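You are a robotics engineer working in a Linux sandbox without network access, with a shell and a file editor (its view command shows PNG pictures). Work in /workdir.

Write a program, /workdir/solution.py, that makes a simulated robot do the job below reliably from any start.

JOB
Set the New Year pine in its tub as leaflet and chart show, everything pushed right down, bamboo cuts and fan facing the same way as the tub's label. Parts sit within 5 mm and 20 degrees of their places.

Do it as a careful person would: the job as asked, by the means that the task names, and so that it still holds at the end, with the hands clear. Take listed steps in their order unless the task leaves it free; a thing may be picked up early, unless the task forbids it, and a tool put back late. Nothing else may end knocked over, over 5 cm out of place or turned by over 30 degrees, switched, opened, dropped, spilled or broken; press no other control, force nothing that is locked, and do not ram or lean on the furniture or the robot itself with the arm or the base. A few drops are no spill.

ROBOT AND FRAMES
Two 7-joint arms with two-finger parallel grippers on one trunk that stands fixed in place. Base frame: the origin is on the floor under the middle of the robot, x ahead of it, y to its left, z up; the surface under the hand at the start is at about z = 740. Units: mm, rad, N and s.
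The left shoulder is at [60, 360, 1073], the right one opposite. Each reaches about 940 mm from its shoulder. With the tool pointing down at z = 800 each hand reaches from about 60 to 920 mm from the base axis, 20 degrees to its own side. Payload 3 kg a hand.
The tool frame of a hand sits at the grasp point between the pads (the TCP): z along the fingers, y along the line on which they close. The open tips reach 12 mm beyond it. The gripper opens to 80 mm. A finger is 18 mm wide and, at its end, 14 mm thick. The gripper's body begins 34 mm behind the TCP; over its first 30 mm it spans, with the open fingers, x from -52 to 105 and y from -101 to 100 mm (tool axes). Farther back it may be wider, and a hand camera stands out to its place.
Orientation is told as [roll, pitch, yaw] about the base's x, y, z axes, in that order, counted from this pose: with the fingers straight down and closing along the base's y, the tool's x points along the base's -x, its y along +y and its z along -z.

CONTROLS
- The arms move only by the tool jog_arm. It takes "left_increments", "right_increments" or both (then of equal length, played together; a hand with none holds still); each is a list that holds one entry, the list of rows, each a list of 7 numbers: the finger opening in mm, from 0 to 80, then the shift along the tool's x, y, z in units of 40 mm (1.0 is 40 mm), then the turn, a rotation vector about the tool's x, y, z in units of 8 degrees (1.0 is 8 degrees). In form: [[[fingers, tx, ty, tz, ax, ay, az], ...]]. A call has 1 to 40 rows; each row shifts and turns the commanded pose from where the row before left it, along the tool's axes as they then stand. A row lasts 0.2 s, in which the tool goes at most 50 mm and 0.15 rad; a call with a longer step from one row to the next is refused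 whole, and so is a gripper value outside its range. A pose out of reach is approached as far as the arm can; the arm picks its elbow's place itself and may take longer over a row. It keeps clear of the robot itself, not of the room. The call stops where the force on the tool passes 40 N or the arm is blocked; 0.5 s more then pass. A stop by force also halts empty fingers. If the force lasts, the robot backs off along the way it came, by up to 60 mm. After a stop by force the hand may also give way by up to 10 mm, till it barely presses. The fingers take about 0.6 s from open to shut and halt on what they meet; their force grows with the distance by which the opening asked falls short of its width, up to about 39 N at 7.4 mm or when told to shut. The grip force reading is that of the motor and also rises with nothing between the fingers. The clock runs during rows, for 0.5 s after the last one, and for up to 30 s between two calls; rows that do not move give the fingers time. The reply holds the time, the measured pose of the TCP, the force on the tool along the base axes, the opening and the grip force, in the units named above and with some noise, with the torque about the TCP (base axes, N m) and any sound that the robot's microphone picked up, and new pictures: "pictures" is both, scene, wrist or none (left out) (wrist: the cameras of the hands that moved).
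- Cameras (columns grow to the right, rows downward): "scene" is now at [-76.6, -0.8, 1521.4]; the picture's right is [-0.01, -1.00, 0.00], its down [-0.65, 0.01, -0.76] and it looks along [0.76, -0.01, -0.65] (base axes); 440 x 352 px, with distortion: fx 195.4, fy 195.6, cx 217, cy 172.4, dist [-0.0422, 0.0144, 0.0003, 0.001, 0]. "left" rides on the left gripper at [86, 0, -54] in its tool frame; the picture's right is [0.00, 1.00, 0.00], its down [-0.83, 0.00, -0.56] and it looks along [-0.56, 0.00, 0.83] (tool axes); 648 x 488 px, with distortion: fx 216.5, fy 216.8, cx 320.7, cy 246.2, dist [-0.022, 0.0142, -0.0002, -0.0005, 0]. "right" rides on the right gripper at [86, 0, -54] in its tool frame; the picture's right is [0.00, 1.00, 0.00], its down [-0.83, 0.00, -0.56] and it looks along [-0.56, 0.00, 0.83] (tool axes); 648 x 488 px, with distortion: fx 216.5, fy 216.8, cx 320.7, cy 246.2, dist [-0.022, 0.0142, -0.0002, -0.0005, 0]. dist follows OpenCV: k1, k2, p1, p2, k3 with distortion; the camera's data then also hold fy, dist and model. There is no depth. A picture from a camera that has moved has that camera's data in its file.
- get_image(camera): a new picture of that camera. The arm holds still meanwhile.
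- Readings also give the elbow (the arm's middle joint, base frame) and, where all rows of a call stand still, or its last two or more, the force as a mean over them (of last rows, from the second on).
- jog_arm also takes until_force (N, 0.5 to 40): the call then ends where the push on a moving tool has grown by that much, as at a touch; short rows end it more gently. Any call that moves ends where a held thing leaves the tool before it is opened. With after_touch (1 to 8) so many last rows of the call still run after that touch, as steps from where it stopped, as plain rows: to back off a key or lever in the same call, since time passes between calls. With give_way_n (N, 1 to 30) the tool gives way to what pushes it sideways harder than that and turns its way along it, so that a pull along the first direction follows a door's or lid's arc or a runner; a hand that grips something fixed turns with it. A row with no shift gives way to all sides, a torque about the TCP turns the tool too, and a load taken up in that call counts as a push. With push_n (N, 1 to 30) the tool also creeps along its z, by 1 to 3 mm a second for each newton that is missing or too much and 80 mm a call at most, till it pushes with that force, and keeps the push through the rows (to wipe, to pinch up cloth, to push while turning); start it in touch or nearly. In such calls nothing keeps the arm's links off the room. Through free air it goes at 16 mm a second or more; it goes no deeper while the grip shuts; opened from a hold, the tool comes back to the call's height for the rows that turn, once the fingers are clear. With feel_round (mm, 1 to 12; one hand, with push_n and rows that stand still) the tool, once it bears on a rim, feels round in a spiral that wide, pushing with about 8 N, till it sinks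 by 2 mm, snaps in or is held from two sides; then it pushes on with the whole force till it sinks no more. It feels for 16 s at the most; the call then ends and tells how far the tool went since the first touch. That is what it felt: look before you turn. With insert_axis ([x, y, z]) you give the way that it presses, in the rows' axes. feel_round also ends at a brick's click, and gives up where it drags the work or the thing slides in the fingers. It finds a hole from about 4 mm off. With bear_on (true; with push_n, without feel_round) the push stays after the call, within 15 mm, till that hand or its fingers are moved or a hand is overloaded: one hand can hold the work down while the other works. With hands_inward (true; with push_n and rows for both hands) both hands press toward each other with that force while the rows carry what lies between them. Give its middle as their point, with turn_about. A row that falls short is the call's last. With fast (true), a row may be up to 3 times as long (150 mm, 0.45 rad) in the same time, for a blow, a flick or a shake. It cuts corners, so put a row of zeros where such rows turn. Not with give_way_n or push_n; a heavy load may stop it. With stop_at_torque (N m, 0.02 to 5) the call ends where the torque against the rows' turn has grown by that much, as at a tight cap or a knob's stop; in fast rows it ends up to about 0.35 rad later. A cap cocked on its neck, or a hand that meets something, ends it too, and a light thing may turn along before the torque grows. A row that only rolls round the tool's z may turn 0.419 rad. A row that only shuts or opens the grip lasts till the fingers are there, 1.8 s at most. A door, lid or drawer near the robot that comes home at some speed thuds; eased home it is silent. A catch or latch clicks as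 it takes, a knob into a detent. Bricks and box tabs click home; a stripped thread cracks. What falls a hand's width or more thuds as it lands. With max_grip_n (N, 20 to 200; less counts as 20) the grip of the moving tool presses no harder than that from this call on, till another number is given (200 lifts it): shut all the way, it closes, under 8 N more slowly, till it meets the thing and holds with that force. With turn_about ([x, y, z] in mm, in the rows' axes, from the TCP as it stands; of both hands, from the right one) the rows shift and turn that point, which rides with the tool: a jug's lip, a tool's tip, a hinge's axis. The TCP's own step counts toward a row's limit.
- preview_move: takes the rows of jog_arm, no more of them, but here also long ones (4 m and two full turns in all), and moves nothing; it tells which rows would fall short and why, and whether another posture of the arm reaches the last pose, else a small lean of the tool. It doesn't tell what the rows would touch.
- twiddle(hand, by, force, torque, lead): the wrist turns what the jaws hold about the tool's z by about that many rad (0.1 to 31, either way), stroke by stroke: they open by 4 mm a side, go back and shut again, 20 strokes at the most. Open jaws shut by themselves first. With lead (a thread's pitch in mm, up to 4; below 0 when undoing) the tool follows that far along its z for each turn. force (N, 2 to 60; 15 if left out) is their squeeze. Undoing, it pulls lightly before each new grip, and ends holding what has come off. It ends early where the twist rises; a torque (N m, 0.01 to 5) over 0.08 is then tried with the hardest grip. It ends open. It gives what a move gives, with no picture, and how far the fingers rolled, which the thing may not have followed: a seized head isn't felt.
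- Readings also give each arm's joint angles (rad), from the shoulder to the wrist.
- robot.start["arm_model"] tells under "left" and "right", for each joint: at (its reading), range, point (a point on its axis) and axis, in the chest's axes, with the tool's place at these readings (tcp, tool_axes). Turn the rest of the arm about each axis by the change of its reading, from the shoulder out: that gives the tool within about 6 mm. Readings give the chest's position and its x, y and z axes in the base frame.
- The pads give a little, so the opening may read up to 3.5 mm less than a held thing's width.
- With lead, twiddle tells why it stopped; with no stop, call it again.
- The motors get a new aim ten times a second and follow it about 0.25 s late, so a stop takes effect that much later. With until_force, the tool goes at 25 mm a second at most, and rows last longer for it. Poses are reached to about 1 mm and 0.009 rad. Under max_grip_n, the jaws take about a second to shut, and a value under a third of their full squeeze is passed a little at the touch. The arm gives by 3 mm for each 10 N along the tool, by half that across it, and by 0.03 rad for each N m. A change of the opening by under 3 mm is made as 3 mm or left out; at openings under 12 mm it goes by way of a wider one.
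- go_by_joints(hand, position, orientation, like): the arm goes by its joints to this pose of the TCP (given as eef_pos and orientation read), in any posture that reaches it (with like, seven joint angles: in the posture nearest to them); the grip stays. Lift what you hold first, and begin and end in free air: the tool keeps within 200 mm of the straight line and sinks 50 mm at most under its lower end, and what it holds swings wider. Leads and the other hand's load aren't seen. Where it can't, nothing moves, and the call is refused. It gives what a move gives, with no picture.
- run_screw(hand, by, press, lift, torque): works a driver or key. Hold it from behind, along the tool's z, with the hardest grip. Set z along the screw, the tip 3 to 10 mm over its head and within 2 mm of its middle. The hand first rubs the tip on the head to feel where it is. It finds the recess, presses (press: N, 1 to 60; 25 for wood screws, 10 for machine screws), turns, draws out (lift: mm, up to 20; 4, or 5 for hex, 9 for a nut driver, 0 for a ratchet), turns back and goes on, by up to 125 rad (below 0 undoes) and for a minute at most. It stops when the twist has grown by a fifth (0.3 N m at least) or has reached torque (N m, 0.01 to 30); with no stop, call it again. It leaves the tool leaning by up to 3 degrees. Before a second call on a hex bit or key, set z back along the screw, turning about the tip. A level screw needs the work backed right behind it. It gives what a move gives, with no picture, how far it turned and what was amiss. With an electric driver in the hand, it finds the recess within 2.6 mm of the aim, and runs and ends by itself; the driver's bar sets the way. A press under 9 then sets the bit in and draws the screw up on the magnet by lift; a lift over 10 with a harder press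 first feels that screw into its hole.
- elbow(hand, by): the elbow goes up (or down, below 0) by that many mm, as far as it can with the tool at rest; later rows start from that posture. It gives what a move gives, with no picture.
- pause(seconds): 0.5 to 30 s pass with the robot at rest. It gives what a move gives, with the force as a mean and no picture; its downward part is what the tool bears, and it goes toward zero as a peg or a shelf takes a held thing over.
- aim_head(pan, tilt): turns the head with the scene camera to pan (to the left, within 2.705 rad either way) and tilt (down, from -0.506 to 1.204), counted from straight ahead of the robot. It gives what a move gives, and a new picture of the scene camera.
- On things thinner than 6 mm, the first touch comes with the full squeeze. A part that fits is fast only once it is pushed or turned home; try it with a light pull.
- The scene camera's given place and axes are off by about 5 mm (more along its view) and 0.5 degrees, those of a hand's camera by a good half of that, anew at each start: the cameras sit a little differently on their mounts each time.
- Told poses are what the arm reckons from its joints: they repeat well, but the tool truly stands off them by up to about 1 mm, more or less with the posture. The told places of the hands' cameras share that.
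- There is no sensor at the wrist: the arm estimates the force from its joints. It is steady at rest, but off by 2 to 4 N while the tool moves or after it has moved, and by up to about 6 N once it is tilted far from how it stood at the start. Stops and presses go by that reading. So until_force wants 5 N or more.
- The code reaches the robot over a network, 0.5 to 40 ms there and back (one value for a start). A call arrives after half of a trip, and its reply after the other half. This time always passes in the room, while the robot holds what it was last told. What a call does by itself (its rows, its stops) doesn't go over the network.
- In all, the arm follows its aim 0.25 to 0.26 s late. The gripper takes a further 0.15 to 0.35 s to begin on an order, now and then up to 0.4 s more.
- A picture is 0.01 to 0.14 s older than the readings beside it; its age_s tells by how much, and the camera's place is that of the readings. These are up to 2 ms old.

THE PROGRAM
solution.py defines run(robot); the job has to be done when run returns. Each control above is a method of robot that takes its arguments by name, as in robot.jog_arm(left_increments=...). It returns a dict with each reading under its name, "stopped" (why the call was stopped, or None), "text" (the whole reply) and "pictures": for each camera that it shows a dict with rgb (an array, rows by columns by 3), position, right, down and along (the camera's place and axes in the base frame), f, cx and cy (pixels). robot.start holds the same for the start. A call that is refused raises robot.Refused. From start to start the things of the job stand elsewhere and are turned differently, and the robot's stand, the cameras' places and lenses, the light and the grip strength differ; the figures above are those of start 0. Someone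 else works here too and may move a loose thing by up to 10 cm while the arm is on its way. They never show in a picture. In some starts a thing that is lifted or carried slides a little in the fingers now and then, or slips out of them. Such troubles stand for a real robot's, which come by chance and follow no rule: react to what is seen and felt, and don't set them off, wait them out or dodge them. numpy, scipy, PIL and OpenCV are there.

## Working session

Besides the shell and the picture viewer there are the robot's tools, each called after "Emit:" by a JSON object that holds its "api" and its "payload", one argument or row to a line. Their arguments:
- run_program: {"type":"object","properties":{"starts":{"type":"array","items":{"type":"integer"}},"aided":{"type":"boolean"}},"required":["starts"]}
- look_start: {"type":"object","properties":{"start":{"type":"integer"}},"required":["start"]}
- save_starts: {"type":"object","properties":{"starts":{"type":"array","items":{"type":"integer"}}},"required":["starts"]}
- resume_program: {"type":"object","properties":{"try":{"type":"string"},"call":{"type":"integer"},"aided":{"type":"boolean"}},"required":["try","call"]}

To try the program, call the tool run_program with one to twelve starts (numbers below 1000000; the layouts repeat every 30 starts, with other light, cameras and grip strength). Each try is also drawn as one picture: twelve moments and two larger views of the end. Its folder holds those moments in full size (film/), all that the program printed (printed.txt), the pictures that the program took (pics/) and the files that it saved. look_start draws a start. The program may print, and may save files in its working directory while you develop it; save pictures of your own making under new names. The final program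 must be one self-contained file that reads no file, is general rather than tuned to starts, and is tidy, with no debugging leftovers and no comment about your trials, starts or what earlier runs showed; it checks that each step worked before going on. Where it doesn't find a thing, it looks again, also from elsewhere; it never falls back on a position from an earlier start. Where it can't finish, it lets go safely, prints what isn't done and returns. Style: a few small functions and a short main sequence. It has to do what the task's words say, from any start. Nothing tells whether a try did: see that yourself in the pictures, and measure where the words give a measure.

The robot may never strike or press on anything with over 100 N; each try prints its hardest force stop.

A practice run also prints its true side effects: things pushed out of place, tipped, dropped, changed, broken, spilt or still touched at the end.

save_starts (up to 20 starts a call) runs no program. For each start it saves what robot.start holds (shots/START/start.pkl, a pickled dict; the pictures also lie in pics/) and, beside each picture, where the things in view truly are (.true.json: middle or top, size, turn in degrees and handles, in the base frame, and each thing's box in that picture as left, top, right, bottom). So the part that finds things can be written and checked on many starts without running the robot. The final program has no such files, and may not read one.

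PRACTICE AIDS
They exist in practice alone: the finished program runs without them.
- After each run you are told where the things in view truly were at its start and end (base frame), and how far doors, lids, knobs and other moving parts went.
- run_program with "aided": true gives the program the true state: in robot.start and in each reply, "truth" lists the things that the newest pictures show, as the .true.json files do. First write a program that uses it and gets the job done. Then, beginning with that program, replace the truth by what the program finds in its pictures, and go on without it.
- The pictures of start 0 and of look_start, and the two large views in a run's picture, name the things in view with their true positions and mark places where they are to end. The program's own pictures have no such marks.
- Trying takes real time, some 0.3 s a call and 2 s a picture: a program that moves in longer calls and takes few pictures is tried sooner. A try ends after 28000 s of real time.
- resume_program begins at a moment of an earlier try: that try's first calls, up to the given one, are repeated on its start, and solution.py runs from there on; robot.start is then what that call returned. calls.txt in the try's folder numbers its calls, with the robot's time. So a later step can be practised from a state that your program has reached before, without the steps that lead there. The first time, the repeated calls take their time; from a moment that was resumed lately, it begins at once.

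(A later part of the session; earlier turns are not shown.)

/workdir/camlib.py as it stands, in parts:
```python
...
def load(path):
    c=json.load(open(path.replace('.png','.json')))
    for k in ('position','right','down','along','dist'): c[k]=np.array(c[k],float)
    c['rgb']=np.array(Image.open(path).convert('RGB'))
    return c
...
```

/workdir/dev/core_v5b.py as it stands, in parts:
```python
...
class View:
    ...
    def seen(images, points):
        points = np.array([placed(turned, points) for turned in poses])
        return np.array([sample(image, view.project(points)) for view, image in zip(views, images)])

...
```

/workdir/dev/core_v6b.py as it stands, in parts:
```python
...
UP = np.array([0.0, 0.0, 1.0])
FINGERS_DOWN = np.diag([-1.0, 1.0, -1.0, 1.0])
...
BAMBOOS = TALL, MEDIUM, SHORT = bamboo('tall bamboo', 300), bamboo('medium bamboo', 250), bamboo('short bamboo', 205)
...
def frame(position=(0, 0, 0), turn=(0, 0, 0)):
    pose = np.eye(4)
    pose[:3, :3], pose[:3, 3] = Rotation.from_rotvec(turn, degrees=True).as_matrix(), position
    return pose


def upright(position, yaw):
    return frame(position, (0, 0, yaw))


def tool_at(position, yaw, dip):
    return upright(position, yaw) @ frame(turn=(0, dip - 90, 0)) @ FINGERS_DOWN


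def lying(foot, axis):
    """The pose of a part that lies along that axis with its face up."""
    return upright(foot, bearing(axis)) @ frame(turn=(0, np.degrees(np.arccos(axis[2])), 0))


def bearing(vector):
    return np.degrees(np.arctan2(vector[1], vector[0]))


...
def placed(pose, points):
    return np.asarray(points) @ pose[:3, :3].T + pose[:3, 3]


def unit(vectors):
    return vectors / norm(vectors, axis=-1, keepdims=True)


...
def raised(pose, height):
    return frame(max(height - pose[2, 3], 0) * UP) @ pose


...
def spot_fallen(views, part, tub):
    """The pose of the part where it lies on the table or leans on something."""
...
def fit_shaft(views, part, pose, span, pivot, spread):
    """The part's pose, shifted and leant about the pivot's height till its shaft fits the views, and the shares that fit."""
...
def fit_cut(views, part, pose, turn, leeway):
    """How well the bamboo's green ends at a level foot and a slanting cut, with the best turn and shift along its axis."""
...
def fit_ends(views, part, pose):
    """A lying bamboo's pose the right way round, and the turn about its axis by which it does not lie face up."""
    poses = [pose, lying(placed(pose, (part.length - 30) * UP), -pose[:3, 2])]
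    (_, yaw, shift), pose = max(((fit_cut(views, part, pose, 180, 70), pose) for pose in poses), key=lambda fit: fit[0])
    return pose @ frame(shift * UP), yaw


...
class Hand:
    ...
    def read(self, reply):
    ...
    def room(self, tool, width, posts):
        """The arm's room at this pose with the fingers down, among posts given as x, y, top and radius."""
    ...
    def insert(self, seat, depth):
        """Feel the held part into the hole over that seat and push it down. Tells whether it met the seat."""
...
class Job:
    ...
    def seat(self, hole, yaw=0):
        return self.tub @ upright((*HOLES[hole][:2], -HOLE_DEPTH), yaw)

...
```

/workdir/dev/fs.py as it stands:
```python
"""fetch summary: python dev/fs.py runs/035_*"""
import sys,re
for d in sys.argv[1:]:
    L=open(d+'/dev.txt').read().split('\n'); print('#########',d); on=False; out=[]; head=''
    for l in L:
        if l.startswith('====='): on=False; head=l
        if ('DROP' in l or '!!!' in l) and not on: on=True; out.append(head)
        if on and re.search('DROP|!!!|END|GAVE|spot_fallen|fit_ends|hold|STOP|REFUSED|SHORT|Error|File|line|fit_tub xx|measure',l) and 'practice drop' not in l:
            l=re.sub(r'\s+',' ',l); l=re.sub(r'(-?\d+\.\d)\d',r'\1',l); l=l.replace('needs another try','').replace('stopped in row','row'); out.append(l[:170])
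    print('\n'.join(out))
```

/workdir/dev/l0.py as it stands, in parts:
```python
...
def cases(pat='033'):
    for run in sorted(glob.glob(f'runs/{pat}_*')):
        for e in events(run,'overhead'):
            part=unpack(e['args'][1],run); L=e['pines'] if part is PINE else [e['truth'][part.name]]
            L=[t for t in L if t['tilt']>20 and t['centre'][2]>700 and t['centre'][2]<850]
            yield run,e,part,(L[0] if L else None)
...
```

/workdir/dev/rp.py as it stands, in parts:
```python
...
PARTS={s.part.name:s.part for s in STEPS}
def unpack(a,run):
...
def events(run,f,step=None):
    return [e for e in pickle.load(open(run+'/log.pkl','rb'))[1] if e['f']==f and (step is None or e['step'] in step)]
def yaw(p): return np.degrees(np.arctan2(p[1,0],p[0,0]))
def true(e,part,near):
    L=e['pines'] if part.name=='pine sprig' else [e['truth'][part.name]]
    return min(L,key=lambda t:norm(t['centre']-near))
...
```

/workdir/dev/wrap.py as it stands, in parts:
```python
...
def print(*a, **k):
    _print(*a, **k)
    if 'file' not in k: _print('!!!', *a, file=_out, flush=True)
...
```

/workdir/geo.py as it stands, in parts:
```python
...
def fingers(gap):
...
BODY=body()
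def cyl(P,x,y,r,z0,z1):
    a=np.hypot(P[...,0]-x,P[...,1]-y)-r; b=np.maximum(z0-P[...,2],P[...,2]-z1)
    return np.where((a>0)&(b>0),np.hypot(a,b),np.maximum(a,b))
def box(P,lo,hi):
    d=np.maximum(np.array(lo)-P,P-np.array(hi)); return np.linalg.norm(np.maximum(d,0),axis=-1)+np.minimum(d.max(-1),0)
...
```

```bash
cd /workdir; cat dev/l0.py dev/l1.py dev/l3.py | cut -c1-260; sed -n 1,40p geo.py | cut -c1-220
```

```text
from rp import *
def cases(pat='033'):
    for run in sorted(glob.glob(f'runs/{pat}_*')):
        for e in events(run,'overhead'):
            part=unpack(e['args'][1],run); L=e['pines'] if part is PINE else [e['truth'][part.name]]
            L=[t for t in L if t['tilt']>20 and t['centre'][2]>700 and t['centre'][2]<850]
            yield run,e,part,(L[0] if L else None)
def ortho(views,z,c,r=170,s=1.36):
    P=np.stack(np.meshgrid(np.arange(c[0]+r,c[0]-r,-s)[:250],np.arange(c[1]+r,c[1]-r,-s)[:250],z,indexing='ij'),-1)[:,:,0]
    A=np.array([[sample(v.rgb[...,k],v.project(P),np.nan) for k in range(3)] for v in views])
    return np.nan_to_num(np.nanmedian(A,0)).transpose(1,2,0).clip(0,255).astype(np.uint8).copy()
def sheet(ims,cols,out):
    ims+=[0*ims[0]]*(-len(ims)%cols); Image.fromarray(np.vstack([np.hstack(ims[k:k+cols]) for k in range(0,len(ims),cols)])).save(out)
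if __name__=='__main__':
    ims=[]
    for run,e,part,t in cases():
        if t:
            im=ortho(unpack(e['args'][0],run),755,t['centre']); cv2.putText(im,f"{run[-3:]} {part.name[:6]} t{t['tilt']} y{t['yaw']:.0f}",(2,12),0,0.45,(255,255,0)); ims.append(im)
    sheet(ims,5,'/tmp/a.png'); print(len(ims),t)
from l0 import *
COLOURS['lit green']=(0.28,-0.52,4.4)
def resemblance(views, part, feet, in_tub=False, axes=UP):
    bands = part.bands[in_tub:]
    scores = np.zeros((len(bands), len(feet)))
    for view in views:
        aside = unit(np.cross(axes, feet - view.pose[:3, 3]))[:, None]
        for score, (colour, low, high, half) in zip(scores, bands):
            image, line = view.likeness(colour), feet[:, None] + np.linspace(low, high, 6)[:, None] * axes[..., None, :]
            lanes = [(-half / 2, 0.5), (half / 2, 0.5)] + [(-half - 4, -0.4), (half + 4, -0.4)] * (half > 0 and not in_tub)
            score += sum(gain * sample(image, view.project(line + shift * aside)).mean(1) for shift, gain in lanes)
    return np.clip(scores / len(views), 0, 1).prod(0) ** (1 / len(bands))
def spot_fallen(views, part, tub):
    half, (tint, low, high, wide) = part.bands[0][3], part.bands[1]
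    tint = 'lit green' if tint in ('cane', 'needles') else tint
    part = part._replace(bands=[('lit green', 8, part.shaft - 8, half), (tint, low, high, wide)])
    table = tub[2, 3] - TUB_HEIGHT
    plan = np.stack(np.meshgrid(np.arange(500, 950, 6.0), np.arange(-620, 620, 6.0), table + part.width / 2), -1)[:, :, 0]
    tinted = sum(sample(view.likeness(tint), view.project(plan)) for view in views)
    tinted = ((tinted - gaussian_filter(tinted, 4)) * (norm((plan - tub[:3, 3])[..., :2], axis=-1) > TUB_RADIUS + 15)).ravel(); plan = plan.reshape(-1, 3)
    turns = np.radians(np.arange(0, 360, 5))
    crowns = np.repeat(plan[np.argsort(-tinted)[:250]], len(turns), 0)
    feet = crowns - (low + high) / 2 * np.tile(np.c_[np.cos(turns), np.sin(turns), 0 * turns], (250, 1))
    ends, random = np.stack([feet, crowns], 1), np.random.default_rng(0)
    for spread in (8, 6, 4, 3, 2, 1, 0):
        score = resemblance(views, part, ends[:, 0], axes=unit(ends[:, 1] - ends[:, 0]))
        best = ends[np.argsort(-score)[:40]]
        ends = np.maximum(np.repeat(best, 50, 0) + random.normal(0, spread, (2000, 2, 3)), table * UP + [[-1e4,-1e4,half],[-1e4,-1e4,part.width/2-2]])
    foot, crown = best.mean(0) if 0 else best[0]
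    return score.max(), foot, unit(crown - foot)
if __name__=='__main__':
    from multiprocessing import Pool
    C=list(cases())
    def one(k):
        run,e,part,t=C[k]; V=unpack(e['args'][0],run); tb=e['truth']['straw tub']; t0=time.process_time()
        s,f,a=spot_fallen(V,part,upright((*tb['centre'][:2],840),0)); m=f+a*part.length/2
        if t:
            d=m-t['centre']; return f"{run[-3:]} {part.name[:6]} {s:.2f} along {d@a:.0f} across {d@unit(np.cross(UP,a)):.1f} dz {d[2]-a[2]*(d@a):.1f} head {(np.degrees(np.arctan2(a[1],a[0]))-t['yaw'])%180-90:.1f} tilt {np.degrees(np.arccos(a[2])):.0f}/{t['tilt
        return f"{run[-3:]} {part.name[:6]} {s:.2f} NONE {m.round()}"
    R=Pool(4).map(one,range(len(C)))
    print(*[r for r in R if 'NONE' not in r],*[r for r in R if 'NONE' in r],sep='\n')
from l1 import *
from scipy.ndimage import correlate1d
def fit_cut(views, part, pose, turn, leeway, W=4, th=0.3, sc=0.25, a=29, b=24, f=0):
    angles, yaws = np.radians(np.arange(0, 360, 3)), np.arange(-turn, turn, 1.0)
    outward = -np.c_[np.cos(angles), np.sin(angles), 0 * angles][:, None] @ pose[:3, :3].T
    skin = placed(pose, np.arange(-leeway-10, part.length + leeway+10)[:, None] * UP) + 15 * outward
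    green = sum(sample(np.clip(view.tones[...,0]/sc,-1,1), view.project(skin)) * ((unit(view.pose[:3, 3] - skin) * outward).sum(-1) > th) for view in views)
    edges = correlate1d(green, [1]*W+[0]+[-1]*W)[:,10:]
    rims = np.rint(part.length - a - b * np.cos(angles - np.radians(yaws)[:, None])).astype(int)
    scores = np.array([(edges[np.arange(len(angles)), rims + shift]-edges[:,shift]).sum(1) for shift in range(2 * leeway + 1)])
    shift, k = np.unravel_index(scores.argmax(), scores.shape)
    return scores.max()/len(views), yaws[k], shift - leeway
if __name__=='__main__':
    for run,e,part,t in cases():
        if t and part in BAMBOOS:
          for kw in ({},dict(W=7),dict(W=7,a=28,b=26)):
            V=unpack(e['args'][0],run); c=np.array(t['centre']); s=run[-3:]+f" {t['yaw']}"
            for h in (t['yaw']+90,t['yaw']-90):
                pose=upright(c+[1,1,0],h+0.5)@frame(turn=(0,90,0))@frame((0,0,-part.length/2+25))
                s+=f"  h{h}: {np.array(fit_cut(V,part,pose,180,70,**kw))}"
            print(s)
    D=[]
    for run in sorted(glob.glob('runs/032_*')):
        for e in events(run,'faced',(0,1,2)):
            V,part,pose=unpack(e['args'],run); t=e['truth'][part.name]
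            D.append([yaw(e['result'])-t['yaw']-90]+[x for kw in ({},dict(W=7),dict(W=7,a=28,b=26)) for r in [fit_cut(V,part,pose,45,6,**kw)] for x in (yaw(pose)+r[1]-t['yaw']-90,r[2])])
    D=np.array(D); print(D.mean(0),D.std(0),abs(D).max(0),len(D))
from kin import *
def boxpts(lo,hi,s=4):
    ax=[np.linspace(a,b,max(2,int((b-a)/s)+1)) for a,b in zip(lo,hi)]
    G=np.stack(np.meshgrid(*ax,indexing='ij'),-1).reshape(-1,3)
    return G[((G==np.array(lo))|(G==np.array(hi))).any(1)]
def fingers(gap):
    P=[]
    for z in np.arange(12,-35,-2.):
        out=14 if z>-4 else min(26,14+(-4-z)*12/18); inn=0 if z>-5 else min(11,(-5-z)*0.3)
        w=9 if z>-5 else 10.5
        for x in (-w,-w/2,0,w/2,w):
            for y in np.linspace(inn,out,5):
                P+= [[x,gap/2+y,z],[x,-gap/2-y,z]]
    return np.array(P)
def body():
    B=boxpts([-1,-101,-115],[1,101,-34],1.0); B=B[np.random.RandomState(0).rand(len(B))<0]
    P=[]
    for b in (34,40,50,60,75,92,110,122):
        w=np.interp(b,[34,40,92,122],[17,20,31,22])
        for y in np.linspace(-102,102,35):
            ww=w if abs(y)<40 else np.interp(abs(y),[40,102],[w,min(w,20)])
            for x in (np.linspace(-ww,ww,7) if b==34 or abs(y)>101 else (-ww,ww)): P.append([x,y,-b])
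    P=[np.array(P),boxpts([-52,-13,-80],[-29,13,-44],6)]
    c=boxpts([-12,-14,-12],[12,14,12],8)@Ry(np.array(-0.59)).T+[92,0,-64]; P.append(c)
    P.append(np.linspace([25,0,-93],[82,0,-72],8))
    t=np.linspace(0,2*np.pi,24,endpoint=False)
    for b,r in ((107,45),(130,45),(160,45),(190,47),(220,48),(255,45)): P.append(np.c_[r*np.cos(t),r*np.sin(t),-b+0*t])
    for b in (115,150):
        for r in (60,88):
            for s in (-25,25): P.append([[-r*.707+s*.707,-r*.707-s*.707,-b]])
    return np.vstack(P)
BODY=body()
def cyl(P,x,y,r,z0,z1):
    a=np.hypot(P[...,0]-x,P[...,1]-y)-r; b=np.maximum(z0-P[...,2],P[...,2]-z1)
    return np.where((a>0)&(b>0),np.hypot(a,b),np.maximum(a,b))
def box(P,lo,hi):
    d=np.maximum(np.array(lo)-P,P-np.array(hi)); return np.linalg.norm(np.maximum(d,0),axis=-1)+np.minimum(d.max(-1),0)
LEN=dict(tall=300,medium=250,short=205,pineL=205,pineR=205,plum=183,berry=163,fan=134,rosette=97)
WID=dict(tall=30,medium=30,short=30,pineL=40,pineR=40,plum=35,berry=34,fan=12,rosette=48)
HOLE=dict(tall=(0,44.5),medium=(-19,10),short=(19,10),pineL=(-60,18),pineR=(60,18),plum=(-53,-30.5),berry=(53,-30.5),fan=(0,-18.5),rosette=(0,-59))
```

```bash
cd /workdir && cat > dev/lc.py <<'E'
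"""all cases of lying parts in the logs: truth of the part at rest + truth of everything else"""
from rp import *
def lying_cases():
    out=[]
    for run in sorted(glob.glob('runs/0[23]*_start*')):
        try: L=pickle.load(open(run+'/log.pkl','rb'))[0]
        except Exception: continue
        T={}; P=[]; seen=[]; last={}
        for l in L:
            if not isinstance(l,dict) or 'truth' not in l: break
            for t in l['truth']: T[t['name']]=t
            p=[t for t in l['truth'] if t['name']=='pine sprig']; P=p if len(p)==2 else P
            for t in l['truth']:
                if t['name'] in PARTS and t['tilt']>45 and 740<t['centre'][2]<900:
                    key=(t['name'],*t['centre']); last[key]=last.get(key,0)+1
                    if last[key]==4 and not any(n==t['name'] for n in seen):
                        seen.append(t['name']); rest=[q for q in [q for n,q in T.items() if n in PARTS and n!='pine sprig']+P if q['tilt']<20 and q['centre'][2]>740 and q['centre']!=t['centre']]
                        out.append(dict(run=run,n=l['n'],part=t,tub=T['straw tub'],rest=rest))
    return out
if __name__=='__main__':
    C=lying_cases(); pickle.dump(C,open('dev/lying.pkl','wb')); ims=[]
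    for c in C:
        im=np.full((190,330,3),200,np.uint8); f=lambda x,y:(int(165-y/4),int(180-(x-470)/3.99*1.0)); t=c['part']
        cv2.rectangle(im,f(520,622),f(1100,-622),(220,190,160),-1)
        for lo,hi in (([745,165],[795,395]),([745,-395],[795,-165]),([605,195],[655,245]),([605,-350],[655,-190])): cv2.rectangle(im,f(*lo),f(*hi),(250,230,150),-1)
        cv2.circle(im,f(*c['tub']['centre'][:2]),22,(60,120,60),-1)
        for q in c['rest']: cv2.circle(im,f(*q['centre'][:2]),4,(0,0,0),-1)
        a=np.radians(t['yaw']+90); d=np.array([np.cos(a),np.sin(a)])*PARTS[t['name']].length/2; m=np.array(t['centre'][:2])
        cv2.line(im,f(*m-d),f(*m+d),(255,0,0),4); cv2.putText(im,f"{c['run'][5:].replace('start','')} {t['name'][:6]} z{t['centre'][2]:.0f} t{t['tilt']}",(2,12),0,0.42,(0,0,120)); ims.append(im[:,30:300])
    ims+=[0*ims[0]]*(-len(ims)%6); Image.fromarray(np.vstack([np.hstack(ims[k:k+6]) for k in range(0,len(ims),6)])).save('/tmp/a.png'); print(len(C))
E
python dev/lc.py
```

```text
51
```

View /tmp/a.png

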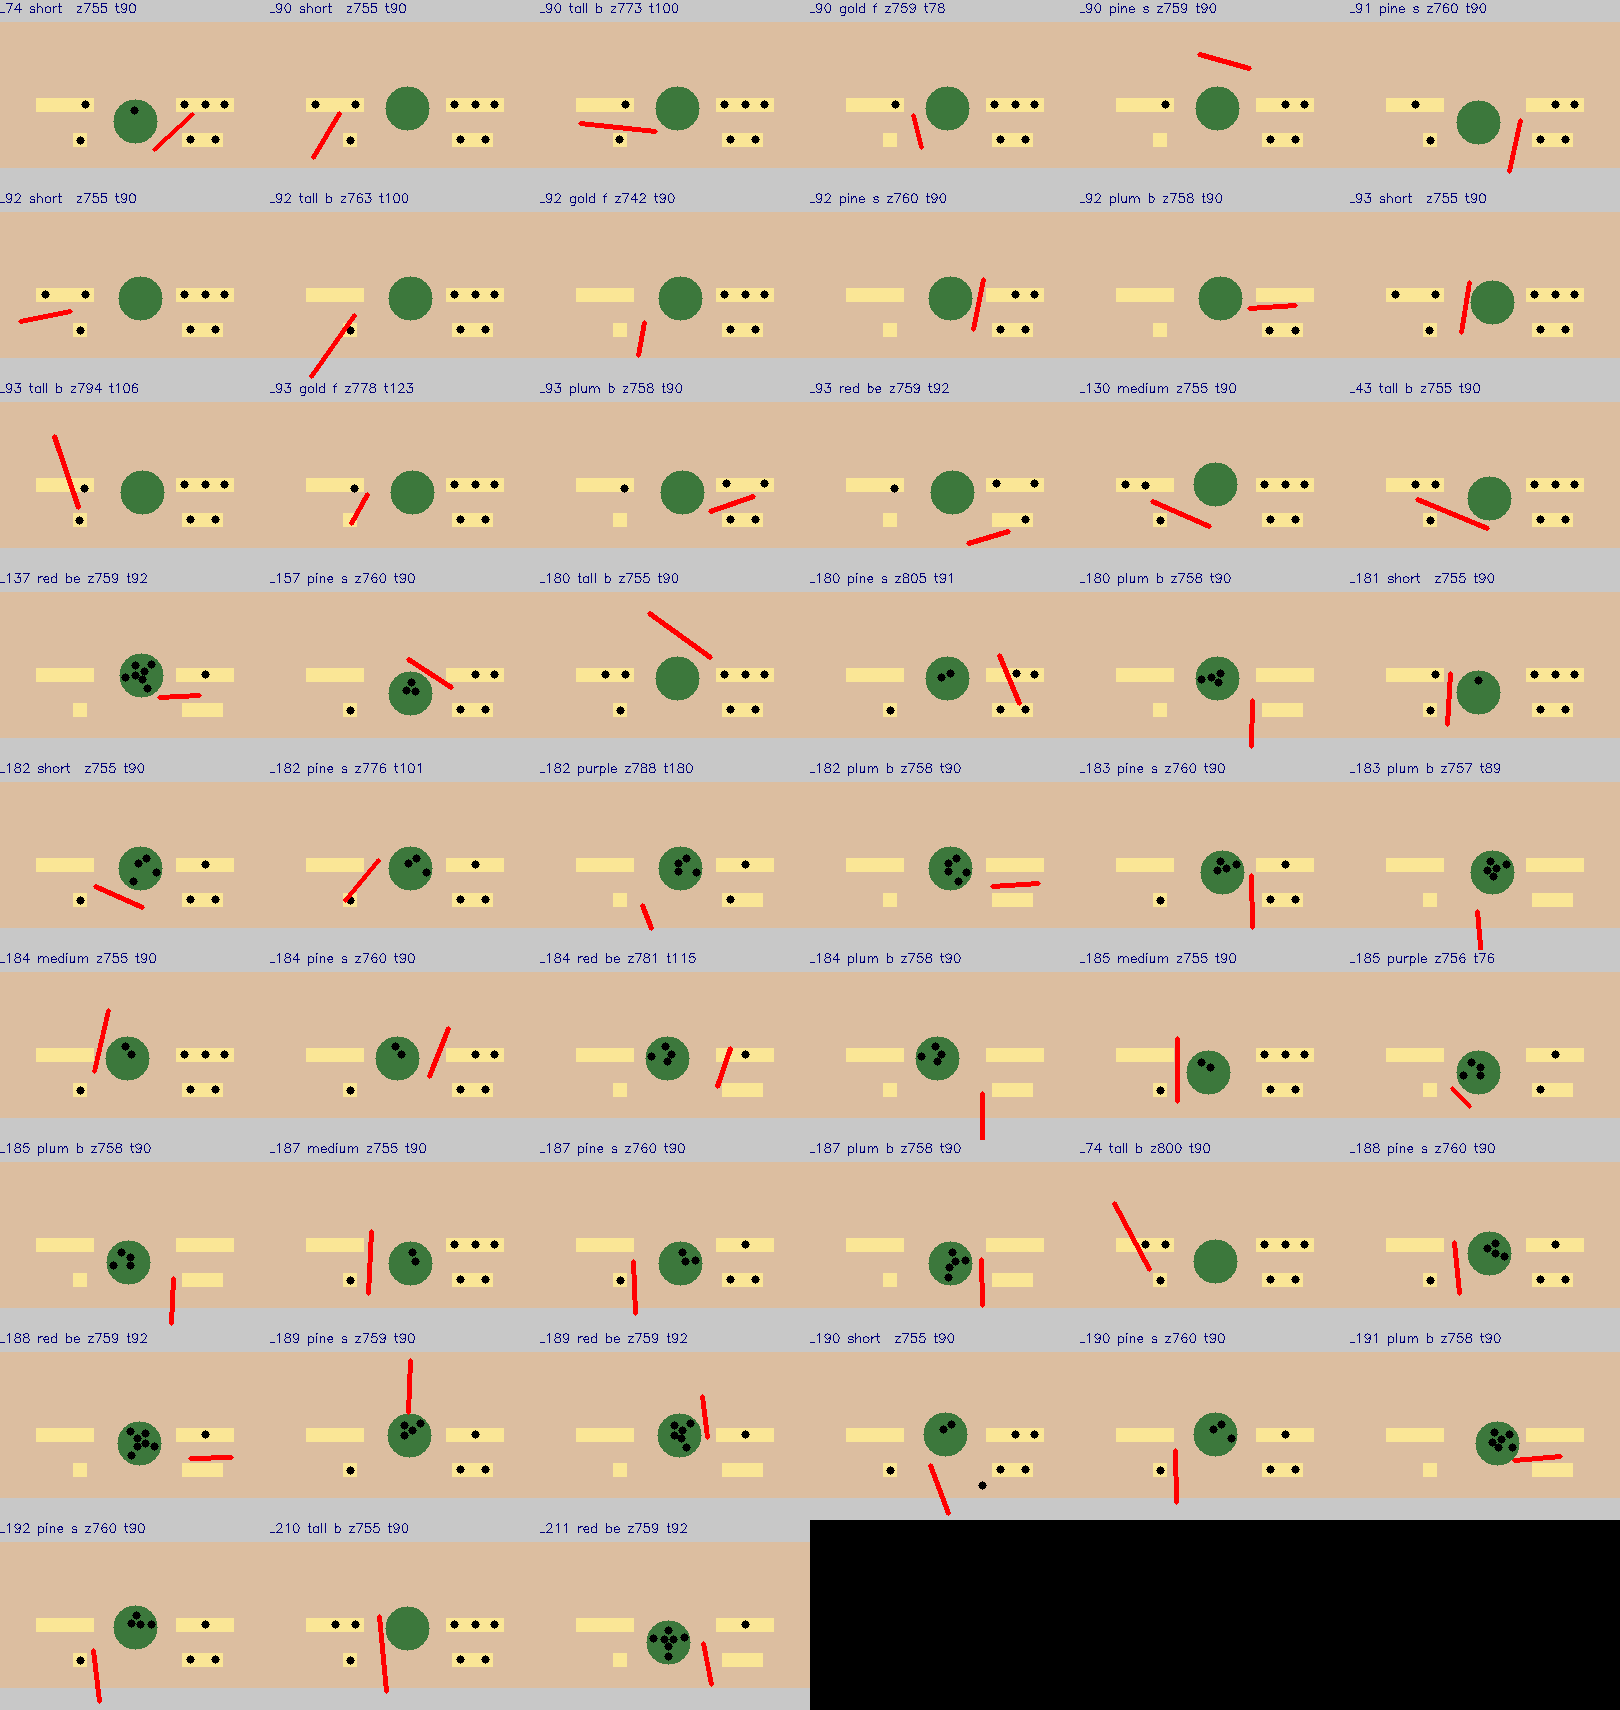

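```bash
cd /workdir && cat > dev/lf.py <<'E'
from rp import *
sys.path.insert(0,'/workdir')
import geo
from geo import cyl,box,fingers,BODY
from itertools import product
C=[c for c in pickle.load(open('dev/lying.pkl','rb')) if 'fan' not in c['part']['name'] and c['part']['tilt']<150]
BL=(([745,165,740],[795,395,782]),([745,-395,740],[795,-165,782]),([605,195,740],[655,245,782]),([605,-350,740],[655,-190,782]))
B=BODY[::2]; B=B[B[:,2]>-114]
def setup(c):
    t=c['part']; part=PARTS[t['name']]; m=np.array(t['centre']); e=np.radians(t['tilt']-90); a=np.radians(t['yaw']+90)
    best=None
    for s in (1,-1):
        ax=np.array([np.cos(a)*np.cos(e),np.sin(a)*np.cos(e),s*np.sin(e)]); P=m+np.linspace(-.5,.5,30)[:,None]*part.length*ax
        d=min(min(box(P,*b).min() for b in BL),cyl(P,*c['tub']['centre'][:2],88,740,840).min())
        if best is None or d>best[0]: best=(d,ax)
    ax=best[1]; posts=np.array([(*c['tub']['centre'][:2],840,90)]+[(q['centre'][0],q['centre'][1]+y,q['foot_top_z'][1],PARTS[q['name']].width/2) for q in c['rest'] for y in ((-26,0,26) if 'fan' in q['name'] else (0,))])
    sign=1 if part in BAMBOOS or m[1]>60 else -1
    return part,m,ax,posts,sign
def true_room(tool,width,posts,sign):
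    sh=np.array([60,360*sign,1073]); fl=placed(tool,(0,0,-210)); z=tool[:3,2]; d=sh-fl; d=unit(d-z*(d@z)); wr=fl+88*d
    if norm(wr-sh)>715: return -50
    el=unit(unit(sh-wr)+0.45*UP*(norm(wr-sh)<690)+0.15*UP)
    balls=[(placed(tool,(0,0,-b)),46) for b in (150,185,220)]+[(wr,58),(wr+60*el,60),(wr+130*el,60),(wr+200*el,60)]
    P=placed(tool,np.vstack([B,fingers(width+14)[::5]]))
    g=min(min(cyl(P,x,y,r,740,top).min(),min(cyl(p,x,y,r,740,top)-q for p,q in balls)) for x,y,top,r in posts)
    return min(g,min(box(P,*b).min() for b in BL)+2,P[:,2].min()-740+4)
def one(c):
    part,m,ax,posts,sign=setup(c); R={}
    for flip_end in (1,-1):
      for h in range(15,part.length-(55 if part in BAMBOOS else 15),10):
        p=m+flip_end*ax*(h-part.length/2); width=part.width if h>part.length-85 else 2*part.bands[0][3]
        for yw,pitch,skew in product((0,180),(0,20,-20,40,-40),(0,25,-25)):
            tool=raised(upright(p,bearing(ax)+yw+skew)@frame(turn=(0,pitch,0))@FINGERS_DOWN,756)
            r=true_room(tool,width+abs(skew)*0.45,posts,sign); k=(flip_end,abs(pitch),abs(skew)); R[k]=max(R.get(k,-99),r)
    return [[max(v for k,v in R.items() if k[0]==f and k[1]<=P and k[2]<=S) for P,S in ((0,0),(20,0),(40,0),(0,25),(20,25),(40,25))] for f in (1,-1)]
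if __name__=='__main__':
    from multiprocessing import Pool
    A=np.array(Pool(2).map(one,C)); print((A>4).mean((0,1)),(A>8).mean((0,1)))
    for c,a in zip(C,A):
        if a[:,0].min()<8: print(c['run'][5:],c['part']['name'][:6],a.round().astype(int).tolist())
E
time python dev/lf.py
```

```text
[0.71 0.72 0.72 0.78 0.82 0.83] [0.52 0.52 0.52 0.52 0.53 0.53]
023_start74 short  [[-12, -12, -12, 8, 8, 8], [-17, -13, -10, 8, 8, 8]]
024_start90 pine s [[-50, -50, -50, -50, -50, -50], [-50, -50, -50, -50, -50, -50]]
024_start92 pine s [[-18, -13, -1, 3, 6, 6], [-20, -13, -6, 2, 2, 2]]
024_start92 plum b [[-2, 3, 3, 0, 3, 3], [6, 6, 6, 6, 6, 6]]
024_start93 short  [[4, 4, 4, 8, 8, 8], [-30, -15, -4, -11, 6, 6]]
024_start93 plum b [[0, 0, 0, 7, 7, 7], [-3, -3, -3, 3, 3, 3]]
029_start130 medium [[2, 2, 2, 8, 8, 8], [2, 2, 2, 8, 8, 8]]
032_start157 pine s [[-2, -2, -2, -2, -2, -2], [-11, -11, -11, -2, -2, -2]]
033_start180 tall b [[-50, -50, -50, -50, -50, -50], [-50, -50, -50, -50, -50, -50]]
033_start181 short  [[8, 8, 8, 8, 8, 8], [-32, -18, -5, -1, -1, -1]]
033_start182 short  [[-22, -11, -6, 8, 8, 8], [6, 6, 6, 8, 8, 8]]
033_start184 medium [[-38, -25, -25, -3, -3, -3], [-50, -29, -29, -29, -11, -11]]
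033_start185 medium [[-6, 6, 6, -3, 6, 6], [8, 8, 8, 8, 8, 8]]
033_start185 purple [[-42, -33, -20, -8, 8, 10], [-44, -39, -27, -14, 2, 6]]
033_start187 medium [[8, 8, 8, 8, 8, 8], [6, 6, 6, 6, 6, 6]]
035_start189 pine s [[-50, -50, -50, -50, -50, -50], [-50, -50, -50, -50, -50, -50]]
035_start189 red be [[-48, -32, -30, -32, -24, -24], [-48, -30, -27, -29, -25, -25]]
035_start191 plum b [[5, 5, 5, 5, 5, 5], [10, 10, 10, 10, 10, 10]]
real	0m51.783s
user	1m36.230s
sys	0m0.133s
```

```bash
cd /workdir && cat > dev/lg.py <<'E'
from lf import *
class H(Hand):
    def __init__(s,sign): s.sign=sign; s.shoulder=np.array([60,360*sign,1073])
def prog(c,skews=(0,),need=3,drop=20):
    part,m,ax,posts,sign=setup(c); hand=H(sign); out=[]
    for f in (1,-1):
        pose=lying(m-f*ax*part.length/2,f*ax); level=lying(pose[:3,3],unit(pose[:3,2]*[1,1,0]))@tool_at((0,0,0),0,0); G=[]
        for h in range(15,part.length-(55 if part in BAMBOOS else 15),5):
            width=part.width if h>part.length-85 else 2*part.bands[0][3]
            for yw,sk in product((0,180),skews):
                tool=raised(frame(h*pose[:3,2])@level@upright((0,0,0),yw+sk),755); G.append((hand.room(tool,width+abs(sk)*.45,posts),h,width+abs(sk)*.45,tool,sk))
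        log=[]
        while G:=[g for g in G if g[0]>need]:
            _,h,width,tool,sk=max(G,key=lambda g:min(g[0],20)-abs(g[1]-.6*part.length)/15-abs(g[4])/2); r=true_room(tool,width,posts,sign); log.append((h,sk,round(r)))
            if r>0: break
            G=[g for g in G if abs(g[1]-h)>drop]
        out.append(log)
    return out
if __name__=='__main__':
    for kw in ({},dict(skews=(0,25,-25))):
        R=[prog(c,**kw) for c in C]; ok=np.array([[bool(l) and l[-1][2]>0 for l in r] for r in R]); print(kw,ok.mean(),'touches',sum(x[2]<=0 for r in R for l in r for x in l))
        for c,r,o in zip(C,R,ok):
            if not o.all() or max(map(len,r))>1: print('  ',c['run'][5:],c['part']['name'][:6],r)
E
python dev/lg.py; python dev/fs.py runs/035_start191 | grep -c . ; grep -A14 "671 spot_fallen" runs/035_start191/dev.txt | cut -c1-200; grep posts runs/035_start191/dev.txt | tail -1
```

```text
{} 0.6063829787234043 touches 10
   023_start74 short  [[], []]
   024_start90 short  [[], [(20, 0, 7)]]
   024_start90 pine s [[], []]
   024_start92 pine s [[], []]
   024_start92 plum b [[], []]
   024_start93 short  [[(20, 0, 3)], []]
   024_start93 plum b [[], []]
   029_start130 medium [[], []]
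   032_start157 pine s [[], []]
   033_start180 tall b [[], []]
   033_start180 pine s [[], []]
   033_start181 short  [[(15, 0, 4)], []]
   033_start182 short  [[], [(25, 0, 5)]]
   033_start182 pine s [[(140, 0, -4)], [(65, 0, 4)]]
   033_start182 plum b [[(110, 0, 4)], [(110, 0, -2), (85, 0, 6)]]
   033_start184 medium [[], []]
   033_start184 pine s [[(75, 0, 6)], [(130, 0, -8)]]
   033_start184 red be [[(95, 0, -4), (70, 0, 20)], [(100, 0, 22)]]
   033_start185 medium [[], [(20, 0, 6)]]
   033_start185 purple [[], []]
   033_start187 medium [[(15, 0, 3)], [(25, 0, -3)]]
   034_start74 tall b [[], []]
   035_start188 red be [[(120, 0, -8), (145, 0, 11)], [(40, 0, -1), (15, 0, 13)]]
   035_start189 pine s [[], []]
   035_start189 red be [[], []]
   035_start191 plum b [[(110, 0, -4), (135, 0, -2), (160, 0, -7)], [(70, 0, 6)]]
{'skews': (0, 25, -25)} 0.6702127659574468 touches 16
   023_start74 short  [[], []]
   024_start90 pine s [[], []]
   024_start92 pine s [[], []]
   024_start92 plum b [[(165, 25, -16)], [(20, 25, -9)]]
   024_start93 short  [[(20, 0, 3)], []]
   024_start93 plum b [[], []]
   029_start130 medium [[(30, 25, 5)], []]
   032_start157 pine s [[], []]
   033_start180 tall b [[], []]
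   033_start181 short  [[(15, 0, 4)], []]
   033_start182 short  [[], [(25, 0, 5)]]
   033_start182 pine s [[(140, 0, -4), (115, 25, 6)], [(65, 0, 4)]]
   033_start182 plum b [[(110, 0, 4)], [(110, 0, -2), (85, 0, 6)]]
   033_start184 medium [[], []]
   033_start184 pine s [[(75, 0, 6)], [(130, 0, -8)]]
   033_start184 red be [[(95, 0, -4), (70, 0, 20)], [(100, 0, 22)]]
   033_start185 medium [[(190, -25, -19)], [(20, 0, 6)]]
   033_start185 purple [[], []]
   033_start187 medium [[(190, -25, -11), (15, 0, 3)], [(25, 0, -3), (55, -25, -11), (80, -25, 1)]]
   034_start74 tall b [[], []]
   035_start188 red be [[(120, 0, -8), (145, 0, 11)], [(40, 0, -1), (15, 0, 13)]]
   035_start189 pine s [[], []]
   035_start189 red be [[], []]
   035_start191 plum b [[(110, 0, -4), (135, 0, -2), (160, 0, -7), (85, 25, -2)], [(70, 0, 6)]]
27
    671 spot_fallen foot [ 686.62 -291.93  746.17] lean [-8.05 55.39] yaw 98.3 | mid-true [-3.23  6.52  7.75] tilt 90 yaw -85.0 score 0.49 (1.7s)
!!! The plum blossom sprig needs another try: there is no room to grip it where it lies.
!!! f, way, pace)
                            ~~~~~~^^^^^^^^^^^^^^^^^
  File "solution.py", line 418, in steps
    shift, turn = change[:3, 3], Rotation.from_matrix(change[:3, :3]).as_rotvec(degrees=True)
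                                 ~~~~~~~~~~~~~~~~~~~~^^^^^^^^^^^^^^^^
  File "scipy/spatial/transform/_rotation.pyx", line 1159, in scipy.spatial.transform._rotation.Rotation.from_matrix
    u, s, vh = gufunc(a, signature=signature)
               ~~~~~~^^^^^^^^^^^^^^^^^^^^^^^^
    raise LinAlgError("SVD did not converge")
numpy.linalg.LinAlgError: SVD did not converge

    659 posts [[735.0, -51.0, 840.0, 90.0], [779.0, -39.0, 1090.0, 15.0], [751.0, -66.0, 995.0, 15.0], [742.0, -30.0, 1040.0, 15.0], [769.0, -103.0, 995.0, 20.0], [719.0, -55.0, 924.0, 6.0], [721.0, -108.0, 953.0, 17.0]] 
```

```bash
cd /workdir && cat > dev/k1.py <<'E'
from rp import *
C=[(run,e) for run in sorted(glob.glob('runs/03[67]_*')) for e in events(run,'fit_cut') if e['args'][3]==90 and e['result'][0]>(0.4 if '037' in run else 300)]
def one(c):
    run,e=c; V,part,seat=unpack(e['args'][:3],run); t=e['truth'][part.name]; y0=yaw(seat)-t['yaw']-90; out=[fit_cut(V,part,seat,90,7)[1]+y0]
    for span in ((56,part.shaft),(part.shaft-60,part.shaft+5)):
        p,sh=fit_shaft(V,part,seat,span,50,(1.5,1.5,0.01,0.2,0.2)); out.append(fit_cut(V,part,p,90,7)[1]+y0)
    out.append(max(fit_cut(V,part,seat@frame((0,y,0)),45,7) for y in np.arange(-3,3.1,.5))[1]+y0)
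    return [part.length]+out
from multiprocessing import Pool
D=np.array(Pool(2).map(one,C))
for L in (300,250,205):
    d=D[D[:,0]==L][:,1:]; print(L,len(d),d.mean(0),d.std(0),abs(d).max(0))
E
python dev/k1.py
cat > dev/k2.py <<'E'
from l0 import *
C=[(run,e,part,t) for run,e,part,t in cases() if t and t['tilt']<150]
for run in sorted(glob.glob('runs/03[457]_*')):
    for e in events(run,'spot_fallen'):
        part=unpack(e['args'][1],run); t=true(e,part,e['result'][:3,3])
        if len(e['args'][0])==6: C.append((run,e,part,t))
def err(pose,part,t):
    a=pose[:3,2]; d=placed(pose,(0,0,part.length/2))-t['centre']
    return np.array([d@a,d@unit(np.cross(UP,a)),d[2]-a[2]*(d@a),(bearing(a)-t['yaw'])%180-90,abs(np.degrees(np.arcsin(a[2])))-abs(t['tilt']-90)]).round(1)
def one(c):
    run,e,part,t=c; V=unpack(e['args'][0],run); tb=e['truth']['straw tub']
    p=spot_fallen(V,part,upright((*tb['centre'][:2],840),0))
    if part in BAMBOOS: p=fit_ends(V,part,p)[0]
    q,sh=fit_shaft(V,part,p,(0,part.shaft),part.length/2,(8,4,6,4,3))
    r,sh=fit_shaft(V,part,p,(0,part.shaft),part.length-40,(8,2,6,4,3))
    return f"{run[-3:]} {part.name[:5]} {err(p,part,t)} {err(q,part,t)} {err(r,part,t)} {sh.mean():.2f}"
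if __name__=='__main__':
    from multiprocessing import Pool
    print(*sorted(Pool(2).map(one,C),key=lambda s:s[4:9]),sep='\n')
E
python dev/k2.py | sed 's/  */ /g'
```

```text
300 17 [2.7  3.4  2.87 7.29] [4.04 2.74 3.16 4.27] [ 9.07  9.2   9.2  16.07]
250 10 [ 0.59  4.59 -3.11  2.09] [3.25 7.37 2.61 3.38] [ 5.82 15.15  6.5   6.31]
205 10 [-0.91 -2.21 -2.51  9.89] [3.36 1.9  1.65 5.11] [ 7.19  6.19  6.19 16.11]multiprocessing.pool.RemoteTraceback: 
"""
Traceback (most recent call last):
  File "/workdir/dev/k2.py", line 12, in one
    p=spot_fallen(V,part,upright((*tb['centre'][:2],840),0))
  File "/workdir/dev/core.py", line 320, in spot_fallen
    raise Missing('it was not found')
core.Missing: it was not found
"""

The above exception was the direct cause of the following exception:

Traceback (most recent call last):
  File "/workdir/dev/k2.py", line 19, in <module>
    print(*sorted(Pool(2).map(one,C),key=lambda s:s[4:9]),sep='\n')
                  ~~~~~~~~~~~^^^^^^^
core.Missing: it was not found
```

```bash
cd /workdir && python - <<'E'
s=open('dev/k2.py').read()
s=s.replace("    p=spot_fallen(V,part,upright((*tb['centre'][:2],840),0))","    try: p=spot_fallen(V,part,upright((*tb['centre'][:2],840),0))\n    except Missing: return f\"{run[-3:]} {part.name[:5]} missing {t['centre']}\"")
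open('dev/k2.py','w').write(s)
E
python dev/k2.py | sed 's/  */ /g'
```

```text
184 mediu [ 1.3 -1.1 4.1 -1. 2.6] [-1.6 -1.9 3.4 3.4 15. ] [-1.4 -2. 3.6 3.2 14.8] 0.35
185 mediu [ 1.8 1.8 5.1 -0.3 2.6] [ 5.9 1.8 -1.6 0.6 1.5] [ 5.8 1.6 -1.1 0.5 1.3] 0.51
187 mediu [ 1. -0.2 6.9 -0.5 0.1] [ 5.5 -0.1 -1.4 -0.4 0.3] [ 5.5 -0.1 -1.4 -0.4 0.3] 0.65
180 pine missing [751.0, -258.0, 805.0]
182 pine missing [709.0, 172.0, 776.0]
183 pine [ 5.2 0.5 -0.5 0.9 0.3] [ 0.4 -1. -1.1 -0. 0.1] [ 0.4 -0.9 -1.2 0. 0.1] 0.98
184 pine [-0.8 -2.9 1.4 -1.5 2. ] [ 1.9 -1.4 -2.5 0.1 2.9] [ 1.9 -1.7 -2.5 -0.1 2.8] 0.76
187 pine [ 6.7 -3.2 2.7 -3. 1.3] [ 0. -0.7 0.8 -0.6 0. ] [ 0.1 -0.9 0.9 -0.7 0.1] 0.89
188 pine [ 5. -1.2 0.5 0.2 0.5] [ 0.6 -1.6 -0.3 -0.1 0.2] [ 0.6 -1.6 -0.3 -0.1 0.2] 0.99
190 pine [-3.6 2. 0.4 1.6 0. ] [ 0.2 0.3 -0.7 0.4 0.2] [ 0.2 0.3 -0.8 0.5 0.2] 0.95
192 pine [5.6 0.9 0.2 1.3 0.3] [ 0.7 -0.1 -0.7 0.3 0.8] [ 0.7 -0.1 -0.7 0.3 0.7] 0.78
180 plum [ 3.6 -1. 3.5 0.7 5.8] [ 0.4 -1.5 -0.9 -0.2 0.3] [ 0.4 -1.4 -0.8 -0.1 0.1] 0.88
182 plum [ 1. -0.1 2.8 0.9 7.2] [0.9 0.3 1.8 0.5 3. ] [1. 0.4 2.1 0.7 3.5] 0.93
183 plum [ 4.5 -0.2 2.7 -1.1 4.4] [-1. -0.7 -1.9 -2.4 -0.3] [-1.2 -0.7 -1.9 -2.3 -0.2] 0.42
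184 plum [5.8 0.4 3.8 2.2 1.7] [ 1.4 -1. 2.4 0.1 0.2] [ 1.4 -1. 2.3 0.2 0.2] 0.62
185 plum [5. 2.2 1.7 2.6 2.7] [ 1. 0.8 -0.2 0.2 0.1] [ 1. 0.9 -0.2 0.3 0.1] 0.76
187 plum [4. 1.6 3.4 1.4 2.6] [-0.1 0. 0. 0.2 0.2] [-0.1 0.1 0. 0.2 0.2] 1.00
191 plum [ 9.2 2.4 6.9 3.4 12.6] [1.7 3.1 3.3 1.9 6.3] [1.2 3. 3.4 1.9 7.3] 0.66
185 purpl [ 1.6 -0.2 4.3 -6.4 3.8] [-1.3 0.1 1.6 -6.7 3.8] [-1.3 0.1 1.6 -6.7 3.8] 0.62
184 red b [ 7.1 1.2 -0.6 3.7 -7.4] [-0.7 0.7 0.8 2.8 -0.6] [-0.7 0.7 0.9 2.8 -0.6] 0.89
188 red b [-2.2 0.7 -4.9 -0.4 0.3] [-1.5 -1.1 -8.7 -1.9 3.3] [-1.8 -0.6 -7.4 -1.5 2.1] 0.86
189 red b [ 3. 1.1 2.9 0.2 -1.8] [ 1.5 1.8 0.4 -0.5 -0.2] [ 1.5 1.8 0.5 -0.5 -0.3] 0.71
211 red b [ 8.9 -0.3 4.7 7. -1.6] [ 1.9 -0.1 1.2 6.2 -0.8] [ 1.9 -0.1 1.2 6.3 -0.9] 0.97
181 short [0.4 1.8 5.3 1. 0.3] [ 6. 0.8 -2. 0. 0.7] [ 6. 0.8 -2. 0.1 0.7] 0.62
180 tall [2. 1. 3.4 1.5 1.1] [ 5. 0.1 1. -0.9 2. ] [ 4.2 -0.5 -0.7 1. 0.9] 0.55
t74 tall [18.9 3.4 -6.5 -3. 9.5] [50.6 1.1 0.4 -0.2 0.2] [50.4 1.1 0.4 -0.2 0.2] 0.66
t74 tall [ 78.8 -2.6 -25.2 23.3 4.9] [74.8 -4.9 -4.8 24.9 0.3] [74.5 -4.9 -5. 24.8 0.9] 0.31
t74 tall [-30.8 3.6 -16. -5.1 8. ] [ 2. 0.6 0.6 -0.5 0.2] [ 2. 0.6 0.6 -0.5 0.2] 0.71
t74 tall [50.6 -4.4 -9.1 -4.7 10.6] [55.9 -0.7 1. -0.4 0.3] [55.8 -0.7 1. -0.5 0.3] 0.69
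t74 tall [ 51.9 -3.5 -10.6 -5.2 10.2] [56.3 -0.6 1.4 -0.3 0.4] [56.2 -0.6 1.4 -0.4 0.3] 0.69
210 tall [ 4.9 0.9 6.3 -0.1 0. ] [ 5.2 -0.7 -0.6 -0.4 0.2] [ 5.2 -0.6 -0.6 -0.4 0.2] 0.69
210 tall [ 1.5 -0.4 1.7 -1.3 0.9] [ 15.5 -2.9 -11.1 -0.6 0.4] [ 15.4 -2.9 -11. -0.6 0.3] 0.57
```

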